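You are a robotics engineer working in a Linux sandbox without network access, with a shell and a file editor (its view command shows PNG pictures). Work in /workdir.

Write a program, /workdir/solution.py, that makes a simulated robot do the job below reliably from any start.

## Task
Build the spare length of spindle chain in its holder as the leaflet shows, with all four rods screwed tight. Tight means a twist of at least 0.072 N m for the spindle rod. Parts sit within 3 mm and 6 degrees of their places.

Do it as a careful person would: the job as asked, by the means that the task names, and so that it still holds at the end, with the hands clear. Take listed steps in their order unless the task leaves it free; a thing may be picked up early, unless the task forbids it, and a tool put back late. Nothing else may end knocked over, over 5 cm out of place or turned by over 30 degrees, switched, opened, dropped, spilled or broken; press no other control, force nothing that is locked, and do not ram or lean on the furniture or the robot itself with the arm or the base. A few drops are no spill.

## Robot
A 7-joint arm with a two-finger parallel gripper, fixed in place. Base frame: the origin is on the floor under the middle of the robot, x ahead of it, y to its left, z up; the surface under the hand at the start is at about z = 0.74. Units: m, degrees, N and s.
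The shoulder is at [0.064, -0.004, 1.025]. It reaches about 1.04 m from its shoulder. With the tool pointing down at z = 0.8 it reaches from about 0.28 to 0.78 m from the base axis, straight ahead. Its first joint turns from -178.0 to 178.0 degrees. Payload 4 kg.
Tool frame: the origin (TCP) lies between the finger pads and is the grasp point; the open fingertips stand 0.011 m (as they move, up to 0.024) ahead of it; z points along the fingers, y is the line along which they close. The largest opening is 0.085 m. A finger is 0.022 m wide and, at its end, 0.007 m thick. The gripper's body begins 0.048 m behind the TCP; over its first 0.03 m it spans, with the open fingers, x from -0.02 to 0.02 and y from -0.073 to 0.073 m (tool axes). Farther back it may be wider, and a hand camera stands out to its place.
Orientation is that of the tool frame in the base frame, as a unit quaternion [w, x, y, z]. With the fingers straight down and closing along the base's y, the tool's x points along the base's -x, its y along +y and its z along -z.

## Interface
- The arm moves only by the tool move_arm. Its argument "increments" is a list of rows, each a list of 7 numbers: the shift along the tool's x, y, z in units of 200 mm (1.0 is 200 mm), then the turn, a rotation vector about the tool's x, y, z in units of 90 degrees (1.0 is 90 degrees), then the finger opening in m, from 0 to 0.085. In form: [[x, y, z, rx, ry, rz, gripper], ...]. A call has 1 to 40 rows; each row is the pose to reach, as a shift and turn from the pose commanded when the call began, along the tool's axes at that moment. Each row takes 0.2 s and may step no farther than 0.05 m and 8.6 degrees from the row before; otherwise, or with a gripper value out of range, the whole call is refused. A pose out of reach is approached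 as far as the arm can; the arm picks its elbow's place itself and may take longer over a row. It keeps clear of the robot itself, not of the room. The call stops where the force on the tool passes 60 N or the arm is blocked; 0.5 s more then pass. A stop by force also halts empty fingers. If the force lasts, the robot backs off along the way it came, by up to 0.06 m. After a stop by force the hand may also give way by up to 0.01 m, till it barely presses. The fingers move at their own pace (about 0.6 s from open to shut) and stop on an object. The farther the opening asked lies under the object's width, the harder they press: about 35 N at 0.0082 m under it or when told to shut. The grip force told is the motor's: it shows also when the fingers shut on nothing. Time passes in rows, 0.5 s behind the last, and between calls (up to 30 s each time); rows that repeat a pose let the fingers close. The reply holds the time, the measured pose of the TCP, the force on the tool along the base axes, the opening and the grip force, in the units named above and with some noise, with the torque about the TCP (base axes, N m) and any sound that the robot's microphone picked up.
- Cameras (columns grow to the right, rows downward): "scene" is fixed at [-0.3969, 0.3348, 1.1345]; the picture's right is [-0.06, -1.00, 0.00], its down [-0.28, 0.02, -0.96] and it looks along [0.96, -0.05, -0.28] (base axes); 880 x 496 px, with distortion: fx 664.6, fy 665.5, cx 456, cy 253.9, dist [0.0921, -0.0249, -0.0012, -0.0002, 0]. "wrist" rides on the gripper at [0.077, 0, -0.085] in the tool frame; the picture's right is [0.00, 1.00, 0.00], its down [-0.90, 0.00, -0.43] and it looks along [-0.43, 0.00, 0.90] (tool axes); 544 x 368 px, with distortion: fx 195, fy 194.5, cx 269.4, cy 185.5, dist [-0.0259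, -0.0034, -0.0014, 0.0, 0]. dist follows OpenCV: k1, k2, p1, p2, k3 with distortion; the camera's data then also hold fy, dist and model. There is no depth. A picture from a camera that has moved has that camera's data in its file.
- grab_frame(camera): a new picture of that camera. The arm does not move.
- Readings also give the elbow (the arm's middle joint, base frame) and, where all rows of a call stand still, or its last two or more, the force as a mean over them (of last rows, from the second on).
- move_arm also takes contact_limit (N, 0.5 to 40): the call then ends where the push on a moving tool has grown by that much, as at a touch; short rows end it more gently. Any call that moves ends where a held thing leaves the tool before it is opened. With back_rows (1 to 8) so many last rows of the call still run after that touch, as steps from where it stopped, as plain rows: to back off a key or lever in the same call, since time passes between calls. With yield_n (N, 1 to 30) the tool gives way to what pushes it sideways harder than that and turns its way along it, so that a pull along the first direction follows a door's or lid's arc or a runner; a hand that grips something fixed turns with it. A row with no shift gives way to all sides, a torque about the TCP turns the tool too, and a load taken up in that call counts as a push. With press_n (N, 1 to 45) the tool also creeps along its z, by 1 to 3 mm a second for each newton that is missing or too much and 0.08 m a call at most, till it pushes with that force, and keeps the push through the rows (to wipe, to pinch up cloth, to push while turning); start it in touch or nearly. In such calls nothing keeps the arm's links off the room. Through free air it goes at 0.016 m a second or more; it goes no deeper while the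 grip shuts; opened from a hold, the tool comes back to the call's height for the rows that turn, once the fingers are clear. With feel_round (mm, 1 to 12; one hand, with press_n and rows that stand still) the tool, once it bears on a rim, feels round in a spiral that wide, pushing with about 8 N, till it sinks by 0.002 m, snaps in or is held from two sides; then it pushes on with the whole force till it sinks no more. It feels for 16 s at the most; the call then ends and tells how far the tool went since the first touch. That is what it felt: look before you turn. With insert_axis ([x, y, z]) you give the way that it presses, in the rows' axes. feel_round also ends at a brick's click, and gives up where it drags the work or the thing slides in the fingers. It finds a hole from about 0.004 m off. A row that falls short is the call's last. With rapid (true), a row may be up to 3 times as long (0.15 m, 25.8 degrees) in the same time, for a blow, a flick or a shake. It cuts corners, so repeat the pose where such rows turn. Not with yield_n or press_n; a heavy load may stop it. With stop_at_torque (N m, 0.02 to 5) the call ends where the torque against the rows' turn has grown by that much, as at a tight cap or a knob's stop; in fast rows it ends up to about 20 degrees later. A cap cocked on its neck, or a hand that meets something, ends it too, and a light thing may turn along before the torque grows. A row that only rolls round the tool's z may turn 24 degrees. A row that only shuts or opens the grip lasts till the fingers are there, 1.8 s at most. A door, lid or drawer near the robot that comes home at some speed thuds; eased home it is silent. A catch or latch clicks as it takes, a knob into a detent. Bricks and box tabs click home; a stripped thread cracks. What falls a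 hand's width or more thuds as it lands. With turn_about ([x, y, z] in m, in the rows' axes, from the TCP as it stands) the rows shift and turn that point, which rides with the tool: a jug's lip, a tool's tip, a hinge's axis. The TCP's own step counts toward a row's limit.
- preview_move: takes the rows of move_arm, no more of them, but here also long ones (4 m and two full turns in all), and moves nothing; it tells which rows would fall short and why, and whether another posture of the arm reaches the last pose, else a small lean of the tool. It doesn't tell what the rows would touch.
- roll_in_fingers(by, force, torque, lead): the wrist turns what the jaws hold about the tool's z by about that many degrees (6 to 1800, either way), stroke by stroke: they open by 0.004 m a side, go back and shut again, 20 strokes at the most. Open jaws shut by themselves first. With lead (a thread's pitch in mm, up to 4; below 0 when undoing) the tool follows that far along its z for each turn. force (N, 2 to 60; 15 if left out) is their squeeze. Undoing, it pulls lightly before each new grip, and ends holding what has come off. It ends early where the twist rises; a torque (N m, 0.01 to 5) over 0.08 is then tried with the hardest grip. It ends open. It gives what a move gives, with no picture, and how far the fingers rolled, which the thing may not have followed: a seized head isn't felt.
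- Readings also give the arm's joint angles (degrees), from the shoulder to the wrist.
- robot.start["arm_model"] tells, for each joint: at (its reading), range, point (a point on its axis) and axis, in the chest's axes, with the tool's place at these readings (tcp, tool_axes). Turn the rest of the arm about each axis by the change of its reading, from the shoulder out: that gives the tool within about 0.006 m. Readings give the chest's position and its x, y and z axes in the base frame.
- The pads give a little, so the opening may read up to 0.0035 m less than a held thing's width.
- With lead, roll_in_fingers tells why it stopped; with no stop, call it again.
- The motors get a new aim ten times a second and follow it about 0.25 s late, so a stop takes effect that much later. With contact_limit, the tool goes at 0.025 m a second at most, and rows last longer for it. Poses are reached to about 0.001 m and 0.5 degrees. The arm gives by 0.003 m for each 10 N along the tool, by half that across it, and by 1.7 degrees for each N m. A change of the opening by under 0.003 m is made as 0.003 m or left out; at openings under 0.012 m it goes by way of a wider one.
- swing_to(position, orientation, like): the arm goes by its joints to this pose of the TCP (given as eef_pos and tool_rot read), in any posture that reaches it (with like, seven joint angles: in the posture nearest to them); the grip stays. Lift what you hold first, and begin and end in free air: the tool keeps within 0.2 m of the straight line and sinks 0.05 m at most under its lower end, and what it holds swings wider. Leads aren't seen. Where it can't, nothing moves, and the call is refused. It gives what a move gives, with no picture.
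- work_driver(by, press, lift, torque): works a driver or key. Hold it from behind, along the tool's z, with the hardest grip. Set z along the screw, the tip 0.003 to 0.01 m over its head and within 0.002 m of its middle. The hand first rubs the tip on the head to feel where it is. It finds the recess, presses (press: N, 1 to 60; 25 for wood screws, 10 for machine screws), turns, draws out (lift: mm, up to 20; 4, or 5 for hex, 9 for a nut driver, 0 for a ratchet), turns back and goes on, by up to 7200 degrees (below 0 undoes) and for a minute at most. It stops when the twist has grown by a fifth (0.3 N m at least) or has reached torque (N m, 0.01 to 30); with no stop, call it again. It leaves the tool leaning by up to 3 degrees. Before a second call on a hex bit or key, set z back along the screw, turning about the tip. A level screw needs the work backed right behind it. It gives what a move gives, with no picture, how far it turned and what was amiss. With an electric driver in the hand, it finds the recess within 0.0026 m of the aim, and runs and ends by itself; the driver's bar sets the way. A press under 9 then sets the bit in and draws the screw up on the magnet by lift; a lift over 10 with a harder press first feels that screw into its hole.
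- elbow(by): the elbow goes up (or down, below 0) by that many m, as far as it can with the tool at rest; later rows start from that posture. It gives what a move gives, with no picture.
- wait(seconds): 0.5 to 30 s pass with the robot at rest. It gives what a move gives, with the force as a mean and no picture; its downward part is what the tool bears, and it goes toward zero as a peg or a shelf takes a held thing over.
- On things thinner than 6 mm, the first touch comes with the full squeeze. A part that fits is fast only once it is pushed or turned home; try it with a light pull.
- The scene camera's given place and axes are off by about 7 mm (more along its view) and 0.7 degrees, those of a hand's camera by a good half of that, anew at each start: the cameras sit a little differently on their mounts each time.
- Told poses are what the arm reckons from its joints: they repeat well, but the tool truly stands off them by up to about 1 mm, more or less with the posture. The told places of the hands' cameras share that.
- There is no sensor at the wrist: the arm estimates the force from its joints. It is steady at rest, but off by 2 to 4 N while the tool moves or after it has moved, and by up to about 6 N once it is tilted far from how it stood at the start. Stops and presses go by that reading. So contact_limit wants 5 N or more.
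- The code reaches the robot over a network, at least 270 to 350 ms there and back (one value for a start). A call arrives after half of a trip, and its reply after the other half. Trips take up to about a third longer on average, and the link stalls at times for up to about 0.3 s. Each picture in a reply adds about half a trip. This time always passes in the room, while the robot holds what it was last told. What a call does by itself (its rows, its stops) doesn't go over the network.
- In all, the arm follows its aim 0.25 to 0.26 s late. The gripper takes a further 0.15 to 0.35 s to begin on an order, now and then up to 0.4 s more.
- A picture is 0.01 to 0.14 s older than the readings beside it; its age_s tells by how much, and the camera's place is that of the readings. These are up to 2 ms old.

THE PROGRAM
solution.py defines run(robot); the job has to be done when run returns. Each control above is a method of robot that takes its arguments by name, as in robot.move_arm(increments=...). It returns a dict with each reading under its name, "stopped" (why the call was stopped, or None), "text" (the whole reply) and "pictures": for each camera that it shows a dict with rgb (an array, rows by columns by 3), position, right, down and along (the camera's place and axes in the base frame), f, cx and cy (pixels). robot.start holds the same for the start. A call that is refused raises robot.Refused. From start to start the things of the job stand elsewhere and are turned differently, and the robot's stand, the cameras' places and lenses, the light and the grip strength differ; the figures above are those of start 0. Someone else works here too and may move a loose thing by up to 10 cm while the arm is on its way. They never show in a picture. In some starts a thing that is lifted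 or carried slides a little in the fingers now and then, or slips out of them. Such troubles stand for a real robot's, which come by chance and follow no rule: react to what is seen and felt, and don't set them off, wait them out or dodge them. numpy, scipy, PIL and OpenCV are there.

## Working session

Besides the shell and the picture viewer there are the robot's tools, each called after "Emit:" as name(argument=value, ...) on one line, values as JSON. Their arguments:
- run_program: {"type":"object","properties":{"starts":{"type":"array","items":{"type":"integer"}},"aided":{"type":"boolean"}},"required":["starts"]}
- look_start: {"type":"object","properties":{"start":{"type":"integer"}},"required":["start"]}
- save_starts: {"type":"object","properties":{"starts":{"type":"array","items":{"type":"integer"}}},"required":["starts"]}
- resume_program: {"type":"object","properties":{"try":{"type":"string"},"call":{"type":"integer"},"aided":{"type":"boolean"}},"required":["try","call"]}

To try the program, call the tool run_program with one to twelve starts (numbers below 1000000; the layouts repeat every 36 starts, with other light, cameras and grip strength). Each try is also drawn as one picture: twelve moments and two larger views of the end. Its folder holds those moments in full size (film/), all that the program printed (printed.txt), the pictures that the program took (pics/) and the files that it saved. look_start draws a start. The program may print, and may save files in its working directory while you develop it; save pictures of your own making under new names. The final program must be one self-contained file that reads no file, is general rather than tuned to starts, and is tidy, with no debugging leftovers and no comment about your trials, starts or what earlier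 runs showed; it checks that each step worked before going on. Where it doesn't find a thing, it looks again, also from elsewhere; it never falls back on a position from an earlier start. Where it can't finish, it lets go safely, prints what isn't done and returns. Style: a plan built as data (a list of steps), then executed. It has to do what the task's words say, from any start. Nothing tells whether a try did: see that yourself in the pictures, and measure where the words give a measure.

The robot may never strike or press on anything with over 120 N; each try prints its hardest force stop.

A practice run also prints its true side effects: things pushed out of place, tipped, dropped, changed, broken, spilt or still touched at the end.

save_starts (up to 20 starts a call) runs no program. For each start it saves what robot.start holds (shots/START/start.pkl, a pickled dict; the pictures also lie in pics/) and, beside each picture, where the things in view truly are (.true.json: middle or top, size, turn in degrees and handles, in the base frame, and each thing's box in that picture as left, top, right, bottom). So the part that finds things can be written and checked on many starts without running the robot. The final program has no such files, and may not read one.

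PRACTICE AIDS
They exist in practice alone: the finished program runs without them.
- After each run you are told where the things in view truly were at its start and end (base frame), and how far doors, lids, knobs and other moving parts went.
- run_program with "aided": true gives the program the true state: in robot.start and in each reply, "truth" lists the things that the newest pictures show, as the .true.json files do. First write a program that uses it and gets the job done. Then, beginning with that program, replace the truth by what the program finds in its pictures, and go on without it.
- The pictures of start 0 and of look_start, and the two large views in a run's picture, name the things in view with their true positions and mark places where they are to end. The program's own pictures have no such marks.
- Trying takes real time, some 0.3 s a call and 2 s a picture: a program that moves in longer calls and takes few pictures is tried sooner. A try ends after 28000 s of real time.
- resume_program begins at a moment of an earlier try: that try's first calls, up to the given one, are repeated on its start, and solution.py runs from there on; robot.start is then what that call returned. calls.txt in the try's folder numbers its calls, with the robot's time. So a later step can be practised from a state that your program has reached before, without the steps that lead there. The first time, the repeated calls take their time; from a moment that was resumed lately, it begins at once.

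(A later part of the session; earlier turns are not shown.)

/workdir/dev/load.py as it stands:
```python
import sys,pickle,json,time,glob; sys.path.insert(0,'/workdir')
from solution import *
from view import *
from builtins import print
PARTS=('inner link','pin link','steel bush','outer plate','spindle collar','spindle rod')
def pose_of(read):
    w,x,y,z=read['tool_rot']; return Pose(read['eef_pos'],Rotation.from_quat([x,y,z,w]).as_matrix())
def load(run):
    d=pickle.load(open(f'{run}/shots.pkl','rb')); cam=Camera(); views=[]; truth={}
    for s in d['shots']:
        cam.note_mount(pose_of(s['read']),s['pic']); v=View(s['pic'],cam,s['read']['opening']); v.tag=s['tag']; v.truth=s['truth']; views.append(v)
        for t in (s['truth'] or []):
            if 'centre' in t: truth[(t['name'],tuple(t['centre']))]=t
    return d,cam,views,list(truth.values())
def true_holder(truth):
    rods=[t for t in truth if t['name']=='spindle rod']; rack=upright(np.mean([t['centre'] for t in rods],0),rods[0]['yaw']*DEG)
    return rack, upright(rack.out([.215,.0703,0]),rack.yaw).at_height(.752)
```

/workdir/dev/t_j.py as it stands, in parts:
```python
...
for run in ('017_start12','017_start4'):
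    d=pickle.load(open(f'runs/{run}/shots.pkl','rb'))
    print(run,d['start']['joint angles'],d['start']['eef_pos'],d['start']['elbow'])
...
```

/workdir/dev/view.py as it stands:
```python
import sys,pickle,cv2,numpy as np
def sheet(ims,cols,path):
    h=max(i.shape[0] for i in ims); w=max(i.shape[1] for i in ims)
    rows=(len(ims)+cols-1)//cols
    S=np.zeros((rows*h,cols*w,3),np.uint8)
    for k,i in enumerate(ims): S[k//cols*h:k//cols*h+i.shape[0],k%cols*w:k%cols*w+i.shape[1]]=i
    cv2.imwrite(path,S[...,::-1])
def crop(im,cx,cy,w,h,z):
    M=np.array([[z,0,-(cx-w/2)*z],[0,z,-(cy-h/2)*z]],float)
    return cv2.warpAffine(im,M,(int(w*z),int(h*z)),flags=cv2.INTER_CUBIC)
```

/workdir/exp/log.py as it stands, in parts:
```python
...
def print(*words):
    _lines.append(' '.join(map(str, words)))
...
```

Emit:
run_program(starts=[3607,3646,3685], aided=true)

```text
start 3607: the program ran to its end; ended at 2168 s after 840 calls; force stops 0; side effects: none; picture: runs/022_start3607/film.png
truly, at the start (base frame, m): inner link middle [0.284, 0.451, 0.748], turned 114.0 degrees; pin link middle [0.424, 0.327, 0.755], turned -11.0 degrees; steel bush middle [0.146, 0.468, 0.748], turned -162.0 degrees; outer plate middle [0.351, 0.536, 0.754], turned -44.0 degrees; pin link middle [0.372, 0.208, 0.755], turned 58.0 degrees; steel bush middle [0.346, 0.638, 0.748], turned 81.0 degrees; outer plate middle [0.377, 0.561, 0.754], turned -40.0 degrees; spindle collar middle [0.533, 0.436, 0.751], turned -30.0 degrees; spindle collar middle [0.654, 0.083, 0.751], turned 58.0 degrees; spindle collar middle [0.202, 0.351, 0.751], turned -111.0 degrees; spindle collar middle [0.517, 0.019, 0.751], turned -45.0 degrees; spindle rod middle [0.585, 0.341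, 0.811], turned 135.0 degrees; spindle rod middle [0.619, 0.307, 0.811], turned 135.0 degrees; spindle rod middle [0.653, 0.273, 0.811], turned 135.0 degrees; spindle rod middle [0.687, 0.239, 0.811], turned 135.0 degrees
truly, at the end (base frame, m): 
truly, parts that move: brown mailer left inner wall turns from 90 (shut) to 0 (open) degrees: 0 at the start, 0 to 0 on the way, 0 at the end
steel bush RECOVERED
spindle collar RECOVERED
inner link RECOVERED
pin link: the part slipped out of the fingers
pin link: not found
pin link: not found
pin link: the part slipped out of the fingers
pin link LOST
outer plate: not found
outer plate: not found
outer plate: not found
outer plate: not found
outer plate LOST
spindle rod RECOVERED

start 3646: the program ran to its end; ended at 1863 s after 710 calls; force stops 0; side effects: none; picture: runs/022_start3646/film.png
truly, at the start (base frame, m): inner link middle [0.204, 0.434, 0.748], turned 160.0 degrees; pin link middle [0.48, 0.104, 0.755], turned 58.0 degrees; steel bush middle [0.529, 0.314, 0.748], turned -39.0 degrees; outer plate middle [0.391, 0.437, 0.754], turned -43.0 degrees; pin link middle [0.348, 0.17, 0.755], turned -99.0 degrees; steel bush middle [0.352, 0.482, 0.748], turned 109.0 degrees; outer plate middle [0.416, 0.458, 0.754], turned -45.0 degrees; spindle collar middle [0.562, 0.414, 0.751], turned 69.0 degrees; spindle collar middle [0.379, 0.085, 0.751], turned 100.0 degrees; spindle collar middle [0.412, 0.163, 0.751], turned 49.0 degrees; spindle collar middle [0.678, 0.294, 0.751], turned -105.0 degrees; spindle rod middle [0.621, 0.235, 0.811], turned 135.0 degrees; spindle rod middle [0.655, 0.201, 0.811], turned 135.0 degrees; spindle rod middle [0.689, 0.167, 0.811],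 turned 135.0 degrees; spindle rod middle [0.723, 0.133, 0.811], turned 135.0 degrees
truly, at the end (base frame, m): 
truly, parts that move: brown mailer left inner wall turns from 90 (shut) to 0 (open) degrees: 0 at the start, 0 to 0 on the way, 0 at the end
steel bush: not found
steel bush: the fingers met something beside the steel bush
steel bush: not found
steel bush: not found
steel bush LOST
spindle collar RECOVERED
inner link RECOVERED
pin link: the pin link was propped on something and now lies on the mat
pin link: the part slipped out of the fingers
pin link RECOVERED
outer plate RECOVERED
spindle rod RECOVERED

start 3685: the program ran to its end; ended at 1908 s after 785 calls; force stops 0; side effects: none; picture: runs/022_start3685/film.png
truly, at the start (base frame, m): inner link middle [0.382, 0.306, 0.748], turned 41.0 degrees; pin link middle [0.523, 0.4, 0.755], turned -122.0 degrees; steel bush middle [0.595, 0.223, 0.748], turned 4.0 degrees; outer plate middle [0.423, 0.462, 0.754], turned -45.0 degrees; pin link middle [0.476, 0.215, 0.755], turned 35.0 degrees; steel bush middle [0.504, 0.266, 0.748], turned 173.0 degrees; outer plate middle [0.445, 0.487, 0.754], turned -50.0 degrees; spindle collar middle [0.541, 0.224, 0.751], turned -16.0 degrees; spindle collar middle [0.618, 0.1, 0.751], turned 176.0 degrees; spindle collar middle [0.351, 0.36, 0.751], turned 7.0 degrees; spindle collar middle [0.543, -0.025, 0.751], turned -116.0 degrees; spindle rod middle [0.656, 0.27, 0.811], turned 135.0 degrees; spindle rod middle [0.69, 0.236, 0.811], turned 135.0 degrees; spindle rod middle [0.724, 0.202, 0.811], turned 135.0 degrees; spindle rod middle [0.758, 0.168, 0.811], turned 135.0 degrees; leaflet middle [0.662, 0.56, 0.873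], turned -53.0 degrees
truly, at the end (base frame, m): 
steel bush RECOVERED
spindle collar RECOVERED
inner link RECOVERED
pin link: the fingers missed the pin link
pin link: the fingers missed the pin link
pin link: the pin link is no longer where it was
pin link RECOVERED
outer plate: the fingers met something beside the outer plate
outer plate: the fingers met something beside the outer plate
outer plate: the fingers met something beside the outer plate
outer plate: the fingers met something beside the outer plate
outer plate LOST
spindle rod RECOVERED
```

```bash
cd /workdir; f(){ grep -v "^   [0-9]* load" runs/$1/log.txt | sed 's/np.float64//g' | cut -c1-190 | awk "/STEP $2/{s=1} /STEP $3/{s=0} s"; }; f 022_start3607 "pin" "spindle rod"; echo; f 022_start3646 steel "spindle col"
```

```text
 287 STEP pin link
   289 look [0.2 0.3 0.0|0.0 0.0 0.6] 0.9575 41 0 11 -66
   291 reach False [0.1 0.4 0.5|0.0 -0.4 0.2] 1.599
   292 grip 0.0408 32.9
   318 stock True [([0.423, 0.329, 0.741], 0.9, 0, 0), ([0.438, 0.324, 0.742], 0.51, 1, 1)]
   322 press [0.3 -0.1 7.6|0.0 -0.1 -0.0] False 0.0276
   331 doubts [[0.438, 0.324, 0.742], [0.773, 0.023, 0.741]]
   331 stock [([0.423, 0.328, 0.741], 0.46, 0, 0), ([0.439, 0.325, 0.742], 0.43, 1, 1)]
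   331 dropped at [0.417 0.327 0.819] true []
   333 look [-0.1 0.0 0.0|-0.1 -0.3 -0.0] 0.6494 31.47 18 -3 52
   338 reach True [-0.9 0.8 3.7|-0.0 0.1 0.1] 1.081
   340 grip 0.0312 33.1
  ! 341 move_arm stopped in row 2: the held thing left the tool; the commanded pose is now the measured one [] [11.9, 38.9, -23.1, 108.5, -3.3, 25.8, 63.5]
pin link: the part slipped out of the fingers
   389 stock True [([0.423, 0.329, 0.741], 0.68, 0, 0), ([0.437, 0.316, 0.741], 0.51, 1, 0)]
   393 press [0.3 0.3 7.2|-0.1 0.1 -0.0] False 0.0288
   406 doubts [[0.437, 0.316, 0.741], [0.705, -0.044, 0.741]]
   406 stock [([0.422, 0.328, 0.741], 0.44, 0, 0)]
   406 dropped at [0.417 0.327 0.819] true []
pin link: not found
   425 stock True [([0.423, 0.329, 0.741], 0.64, 0, 0), ([0.438, 0.318, 0.742], 0.49, 1, 1)]
   432 press [-0.5 -0.0 7.3|0.0 -0.1 -0.0] False 0.0284
   445 doubts [[0.438, 0.318, 0.742], [0.705, -0.045, 0.741]]
   445 stock [([0.423, 0.328, 0.741], 0.49, 0, 0)]
   445 dropped at [0.417 0.327 0.819] true []
pin link: not found
   493 stock True [([0.423, 0.328, 0.741], 0.69, 0, 0), ([0.438, 0.318, 0.74], 0.53, 1, 1)]
   500 press [-0.1 0.6 7.4|0.0 -0.1 -0.0] False 0.0276
   507 doubts [[0.438, 0.318, 0.74], [0.972, 0.242, 0.741]]
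   507 stock [([0.423, 0.328, 0.741], 0.48, 0, 0), ([0.437, 0.317, 0.741], 0.34, 1, 0)]
   507 dropped at [0.417 0.327 0.819] true []
   510 look [2.7 -0.2 -0.9|0.0 -3.7 0.6] 0.6139 32.1 25 -3 60
   512 reach True [-1.6 0.3 2.0|0.0 -0.1 -0.0] 1.057
   514 grip 0.0316 31.4
   517 put [0.37992262 0.23962268 0.76609946] [0.7 0.6 0.4|0.0 0.1 -0.3] 25 98
   522 look [0.9 0.3 1.6|-0.0 -2.7 0.5] 0.6983 41 40 7 1
   524 reach True [1.5 0.1 2.0|-0.0 -0.1 0.1] 1.225
   526 grip 0.0408 32.8
  ! 529 move_arm stopped in row 9: the held thing left the tool; the commanded pose is now the measured one [] [-24.6, 87.4, -65.8, 78.1, 18.4, 73.4, 106.9]
pin link: the part slipped out of the fingers
pin link LOST
 529 STEP outer plate
   531 look [-0.4 0.4 0.0|0.0 0.0 0.2] 0.8507 49 0 12 -34
   533 reach False [0.2 0.8 0.4|-0.1 0.1 0.1] 2.018
   534 grip 0.0492 32.9
   558 stock True [([0.376, 0.562, 0.754], 0.7, 0, 0)]
   564 press [0.2 -0.5 7.5|0.0 0.1 -0.2] False 0.0088
   578 doubts [[0.353, 0.517, 0.747], [0.501, 0.487, 0.755]]
   578 stock [([0.376, 0.562, 0.754], 0.7, 0, 0)]
   578 dropped at [0.361 0.502 0.799] true []
outer plate: not found
   626 stock True [([0.376, 0.562, 0.754], 0.7, 0, 0)]
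   633 press [0.1 0.0 7.3|-0.3 -0.2 0.2] False 0.008
   647 doubts [[0.354, 0.517, 0.748], [0.499, 0.482, 0.725]]
   647 stock [([0.376, 0.562, 0.754], 0.7, 0, 0)]
   647 dropped at [0.361 0.502 0.799] true []
outer plate: not found
   665 stock True [([0.376, 0.562, 0.754], 0.7, 0, 0), ([0.357, 0.507, 0.741], 0.27, 0, 0)]
   669 press [0.2 -0.0 7.8|-0.2 0.2 0.0] False 0.0084
   683 doubts [[0.357, 0.507, 0.741], [0.503, 0.487, 0.746]]
   683 stock [([0.376, 0.561, 0.754], 0.7, 0, 0)]
   683 dropped at [0.361 0.502 0.799] true []
outer plate: not found
   731 stock True [([0.376, 0.562, 0.754], 0.7, 0, 0), ([0.354, 0.517, 0.747], 0.25, 0, 1)]
   738 press [-0.2 -0.4 7.7|-0.0 -0.1 0.0] False 0.0088
   752 doubts [[0.354, 0.517, 0.747], [0.497, 0.485, 0.752]]
   752 stock [([0.376, 0.562, 0.754], 0.7, 0, 0)]
   752 dropped at [0.361 0.502 0.799] true []
outer plate: not found
outer plate LOST

 30 STEP steel bush
   32 look [-0.2 -0.3 0.0|0.0 0.0 0.0] 1 13 0 12 -4
   34 reach False [0.2 -0.4 0.3|0.0 -0.1 -0.1] 0.3052
   35 grip 0.0121 42.2
   61 stock True [([0.351, 0.482, 0.74], 0.66, 0, 0), ([0.523, 0.294, 0.74], 0.47, 1, 0)]
   66 press [0.3 -0.2 7.8|-0.0 0.3 0.0] False 0.0094
   74 doubts [[0.523, 0.294, 0.74], [0.448, 0.746, 0.74]]
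   74 stock [([0.351, 0.482, 0.74], 0.66, 0, 0)]
   74 dropped at [0.548 0.326 0.828] true [([0.522, 0.294, 0.746], -31.0, 90), ([0.352, 0.482, 0.748], 109.0, 0)]
steel bush: not found
   122 stock True [([0.351, 0.482, 0.74], 0.66, 0, 0), ([0.52, 0.294, 0.74], 0.49, 1, 0)]
   129 press [0.6 -0.2 6.8|-0.2 0.1 0.2] False 0.0097
   137 doubts [[0.52, 0.294, 0.74], [1.003, 0.14, 0.74]]
   137 stock [([0.351, 0.482, 0.74], 0.66, 0, 0), ([0.519, 0.295, 0.74], 0.41, 1, 0)]
   137 dropped at [0.548 0.326 0.828] true [([0.522, 0.294, 0.746], -31.0, 90), ([0.352, 0.482, 0.748], 109.0, 0)]
   139 look [-1.0 0.0 0.4|-0.0 0.1 0.0] 0.5316 12.75 20 -14 49
   141 reach True [-1.6 0.0 -5.9|0.1 -0.1 -0.3] 0.2765
steel bush: the fingers met something beside the steel bush
   159 stock True [([0.351, 0.482, 0.74], 0.66, 0, 0), ([0.523, 0.294, 0.74], 0.5, 1, 0)]
   166 press [-0.1 0.8 7.5|0.0 0.1 0.0] False 0.009
   174 doubts [[0.523, 0.294, 0.74], [0.447, 0.746, 0.74]]
   174 stock [([0.351, 0.482, 0.74], 0.66, 0, 0)]
   174 dropped at [0.548 0.326 0.828] true [([0.522, 0.294, 0.746], -31.0, 90), ([0.352, 0.482, 0.748], 109.0, 0)]
steel bush: not found
   222 stock True [([0.351, 0.482, 0.74], 0.66, 0, 0), ([0.52, 0.295, 0.74], 0.54, 1, 0)]
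   226 press [0.4 0.2 6.2|0.0 0.1 0.0] False 0.0086
   234 doubts [[0.52, 0.295, 0.74], [1.004, 0.141, 0.74]]
   234 stock [([0.351, 0.482, 0.74], 0.66, 0, 0)]
   234 dropped at [0.548 0.326 0.828] true [([0.522, 0.294, 0.746], -31.0, 90), ([0.352, 0.482, 0.748], 109.0, 0)]
steel bush: not found
steel bush LOST
```

```bash
cd /workdir; f(){ grep -v "^   [0-9]* load" runs/$1/log.txt | sed 's/np.float64//g' | cut -c1-190 | awk "/STEP $2/{s=1} /STEP $3/{s=0} s"; }; f 022_start3646 "pin" "spindle rod"; echo; f 022_start3685 pin "spindle rod"; cat dev/show.py
```

```text
 364 STEP pin link
   366 look [-0.2 0.3 0.0|0.0 0.0 -0.1] 0.9635 41 0 12 -40
   371 reach False [-0.3 -0.0 0.3|0.1 -0.2 -0.2] 1.599
   372 grip 0.041 41.6
  ! 377 move_arm None ['out of reach, approached as far as the arm can: row 6 (row 6: joint 4 at its end (1 is at the shoulder); short by 0.0 m and 6.0 degrees)'] [88.5, 37.8, 56.6, 145.0, 3
   398 stock True [([0.479, 0.104, 0.74], 0.93, 0, 0), ([0.436, 0.255, 0.74], 0.51, 1, 1)]
   404 press [-0.0 -0.2 6.7|0.3 -0.0 -0.2] False 0.0285
   417 doubts [[0.436, 0.255, 0.74], [0.742, -0.152, 0.74]]
   417 stock [([0.479, 0.104, 0.74], 0.93, 0, 0), ([0.436, 0.254, 0.74], 0.51, 1, 1)]
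   417 dropped at [0.418 0.251 0.813] true []
   420 look [-0.8 -0.1 0.2|-0.0 0.4 0.1] 0.6039 6.431 0 2 53
   425 reach True [-0.7 0.2 0.9|-0.0 -0.2 -0.0] 0.01875
   427 grip 0.0027 36.7
   430 put [0.34995818 0.24539719 0.76707782] [0.2 0.2 0.5|0.1 0.1 0.0] 0 5
pin link: the pin link was propped on something and now lies on the mat
   481 stock True [([0.479, 0.105, 0.74], 0.93, 0, 0), ([0.362, 0.237, 0.74], 0.79, 1, 0)]
   485 press [0.6 0.8 7.2|-0.0 0.1 -0.0] False 0.0285
   492 doubts [[0.362, 0.237, 0.74], [1.008, 0.136, 0.74]]
   492 stock [([0.479, 0.105, 0.74], 0.93, 0, 0), ([0.363, 0.237, 0.74], 0.79, 1, 0)]
   492 dropped at [0.418 0.251 0.813] true []
   494 look [0.1 -0.3 -1.7|0.0 -0.2 0.0] 0.7299 41 40 9 -81
   499 reach True [1.3 -0.3 0.9|-0.1 -0.0 -0.2] 1.225
   501 grip 0.041 41.5
  ! 504 move_arm stopped in row 1: the held thing left the tool; the commanded pose is now the measured one [] [73.4, 70.0, -12.2, 67.1, 42.4, 99.5, -158.8]
pin link: the part slipped out of the fingers
   522 stock True [([0.48, 0.104, 0.74], 0.93, 0, 0), ([0.326, 0.325, 0.74], 0.68, 1, 0)]
   529 press [0.4 -0.0 7.3|0.1 0.1 -0.0] False 0.0277
   542 doubts [[0.326, 0.325, 0.74], [0.742, -0.152, 0.74]]
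   542 stock [([0.48, 0.104, 0.74], 0.93, 0, 0), ([0.327, 0.325, 0.74], 0.69, 1, 0)]
   542 dropped at [0.418 0.251 0.813] true []
   544 look [-0.2 -0.3 -1.6|-0.0 -0.3 0.1] 0.7632 41 40 11 -114
   549 reach True [1.1 0.1 1.2|-0.0 -0.2 0.1] 1.225
   551 grip 0.041 41.9
   554 put [0.30489837 0.36636433 0.76633368] [-1.6 0.3 0.9|-0.0 0.2 -0.2] 60 -116
   560 look [0.1 1.0 0.0|0.0 0.0 0.6] 0.8545 41 0 11 67
   565 reach False [0.3 -0.0 0.5|-0.1 0.1 -0.1] 1.599
   566 grip 0.041 41.7
   570 put [0.36120495 0.23492276 0.77509903] [-0.9 -0.2 0.1|0.0 -0.1 0.1] 0 7
pin link RECOVERED
 573 STEP outer plate
   575 look [0.1 -0.8 0.0|0.0 0.0 -0.3] 0.838 49 0 12 -7
   580 reach False [-0.3 -0.3 -0.4|-0.1 -0.1 -0.2] 2.018
   581 grip 0.0491 41.5
   605 stock False [([0.391, 0.438, 0.753], 0.65, 0, 0), ([0.452, 0.411, 0.74], 0.52, 0, 0)]
   605 dropped at [0.419 0.44  0.798] true []
   607 look [0.6 -0.5 0.0|0.0 0.0 -0.2] 0.7905 49 0 9 -6
   612 reach False [-0.1 -0.4 0.4|0.0 0.0 -0.3] 2.018
   613 grip 0.0491 42.5
   617 put [0.31580032 0.32507182 0.75629995] [0.2 -0.5 -5.0|0.0 -0.1 0.2] 0 -7
outer plate RECOVERED

 274 STEP pin link
   276 look [0.0 0.1 0.0|0.0 0.0 0.7] 0.9389 41 0 11 -82
   278 reach False [-0.3 0.6 0.2|-0.1 0.1 0.2] 1.599
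   279 grip 0.0408 34.9
   305 stock True [([0.522, 0.4, 0.741], 0.93, 0, 0), ([0.521, 0.213, 0.741], 0.62, 1, 0)]
   309 press [0.1 0.5 7.6|0.0 -0.1 -0.1] False 0.0276
   323 doubts [[0.521, 0.213, 0.741], [0.379, 0.288, 0.743]]
   323 stock [([0.522, 0.4, 0.741], 0.93, 0, 0), ([0.521, 0.213, 0.741], 0.62, 1, 0)]
   323 dropped at [0.501 0.241 0.819] true []
   325 look [1.1 0.0 0.2|0.0 -0.0 0.0] 0.7018 46.64 0 11 71
   330 reach False [-0.4 0.2 0.4|0.0 -0.2 0.1] 1.891
   331 grip 0.0408 33.8
pin link: the fingers missed the pin link
   380 stock True [([0.522, 0.4, 0.741], 0.93, 0, 0), ([0.521, 0.213, 0.741], 0.66, 1, 0)]
   387 press [-0.0 0.1 7.4|-0.3 0.1 0.2] False 0.0276
   394 doubts [[0.521, 0.213, 0.741], [1.043, 0.17, 0.741]]
   394 stock [([0.522, 0.4, 0.741], 0.93, 0, 0), ([0.521, 0.213, 0.741], 0.66, 1, 0)]
   394 dropped at [0.501 0.241 0.819] true []
   396 look [-0.0 -0.2 -1.0|0.0 0.2 -0.0] 0.7825 46.64 0 7 -109
   401 reach False [0.4 0.6 0.9|0.0 0.0 0.1] 1.891
   402 grip 0.0413 32.7
pin link: the fingers missed the pin link
   421 stock True [([0.522, 0.4, 0.741], 0.93, 0, 0), ([0.52, 0.217, 0.741], 0.66, 1, 0)]
   428 press [-0.7 -0.3 7.6|-0.0 -0.3 -0.0] False 0.0276
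   442 doubts [[0.52, 0.217, 0.741], [0.378, 0.288, 0.743]]
   442 stock [([0.522, 0.4, 0.741], 0.93, 0, 0), ([0.52, 0.218, 0.741], 0.66, 1, 0)]
   442 dropped at [0.501 0.241 0.819] true []
   444 look [0.6 0.0 0.1|-0.0 -0.1 0.0] 0.4298 32.1 10 4 -21
pin link: the pin link is no longer where it was
   492 stock True [([0.522, 0.4, 0.741], 0.93, 0, 0), ([0.519, 0.22, 0.741], 0.34, 1, 0)]
   499 press [0.6 0.1 7.1|-0.0 0.1 0.2] False 0.0283
   513 doubts [[0.519, 0.22, 0.741], [0.411, 0.447, 0.741]]
   513 stock [([0.522, 0.4, 0.741], 0.93, 0, 0), ([0.775, -0.116, 0.741], 0.33, 0, 0)]
   513 dropped at [0.501 0.241 0.819] true []
   515 look [0.1 0.2 0.0|0.0 0.0 -0.6] 0.9145 41 10 4 -73
   518 reach False [-0.1 -0.1 0.3|-0.2 0.3 -0.0] 1.575
   519 grip 0.0408 35
   523 put [0.54343819 0.44261976 0.77750009] [-0.2 -0.5 0.1|0.0 0.0 0.2] 10 47
pin link RECOVERED
 526 STEP outer plate
   528 look [0.1 -0.1 0.0|0.0 0.0 -0.1] 0.7975 49 0 12 -7
   530 reach False [-0.3 -0.1 0.1|0.1 -0.5 -0.2] 2.018
   531 grip 0.0492 34.5
   555 stock False [([0.444, 0.487, 0.754], 0.6, 0, 0), ([0.417, 0.411, 0.741], 0.5, 0, 0)]
   555 dropped at [0.438 0.431 0.799] true []
   557 look [-0.4 1.4 0.0|0.0 0.0 -0.1] 0.7255 49 0 -14 4
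   562 reach True [0.2 -0.6 -8.5|-0.4 -0.0 0.2] 2.018
outer plate: the fingers met something beside the outer plate
   610 stock False [([0.445, 0.487, 0.754], 0.6, 0, 0), ([0.417, 0.411, 0.741], 0.51, 0, 0)]
   610 dropped at [0.438 0.431 0.799] true []
   612 look [-0.1 1.3 0.0|0.0 0.0 0.5] 0.8235 49 0 -22 4
   617 reach True [1.1 -0.9 -8.3|-0.4 -0.1 0.2] 2.018
outer plate: the fingers met something beside the outer plate
   635 stock False [([0.444, 0.487, 0.754], 0.6, 0, 0), ([0.417, 0.411, 0.741], 0.51, 0, 0)]
   635 dropped at [0.438 0.431 0.799] true []
   637 look [-0.1 1.2 0.0|0.0 0.0 0.4] 0.7059 49 0 -30 4
   641 reach True [0.2 0.5 -8.8|0.1 0.2 -0.1] 2.018
outer plate: the fingers met something beside the outer plate
   689 stock False [([0.445, 0.487, 0.754], 0.6, 0, 0), ([0.417, 0.411, 0.741], 0.52, 0, 0)]
   689 dropped at [0.438 0.431 0.799] true []
   691 look [0.0 1.3 0.0|0.0 0.0 0.3] 0.7255 49 0 -38 4
   696 reach True [0.1 -0.1 -8.7|-0.2 -0.4 0.2] 2.018
outer plate: the fingers met something beside the outer plate
outer plate LOST
"""show.py run n1 n2 ... : crops round the tool for the pictures taken at these calls"""
from load import *
run=sys.argv[1]; d=pickle.load(open(glob.glob(f'runs/{run}*')[0]+'/shots.pkl','rb'))
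ims=[]
for s in d['shots']:
    if str(s['n']) in sys.argv[2:]:
        im=crop(s['pic']['rgb'],270,200,200,190,2.6); cv2.putText(im,'%d %s'%(s['n'],s['tag']),(4,16),0,.55,(255,255,0),2); ims.append(im)
        tcp=np.array(s['read']['eef_pos'])
        print(s['n'],tcp,[(t['name'],t['centre'],t['yaw'],t['tilt']) for t in s['truth'] or [] if 'centre' in t and length((t['centre']-tcp)[:2])<.025])
sheet(ims,3,'pics/a.png')
```

```bash
cd /workdir/dev; python3 - <<'E'
from load import *
ims=[]
for run,ns in (('022_start3607',range(565,579)),('022_start3646',range(67,75)),('022_start3685',[557])):
    d=pickle.load(open(f'runs/{run}/shots.pkl','rb')); k=0
    for s in d['shots']:
        if s['n'] in ns and k<3:
            k+=1; im=crop(s['pic']['rgb'],270,170,130,120,3); cv2.putText(im,'%d %s'%(s['n'],s['tag']),(4,16),0,.55,(255,255,0),2); ims.append(im)
            print(s['n'],s['read']['eef_pos'],[(t['name'],t['centre'],t['yaw'],t['tilt']) for t in s['truth'] or [] if t['name'] in('outer plate',)])
sheet(ims,3,'pics/a.png')
E
```

```text
567 [0.3527, 0.5176, 0.8162] []
569 [0.3534, 0.517, 0.8175] []
571 [0.3529, 0.5173, 0.8173] []
70 [0.5232, 0.2942, 0.8092] [('outer plate', [0.391, 0.437, 0.754], -43.0, 0), ('outer plate', [0.416, 0.458, 0.754], -45.0, 0)]
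72 [0.5237, 0.2936, 0.8095] [('outer plate', [0.391, 0.437, 0.754], -43.0, 0), ('outer plate', [0.416, 0.458, 0.754], -45.0, 0)]
74 [0.523, 0.2942, 0.8105] [('outer plate', [0.391, 0.437, 0.754], -43.0, 0), ('outer plate', [0.416, 0.458, 0.754], -45.0, 0)]
557 [0.4167, 0.4099, 0.8074] []
```

View /workdir/dev/pics/a.png

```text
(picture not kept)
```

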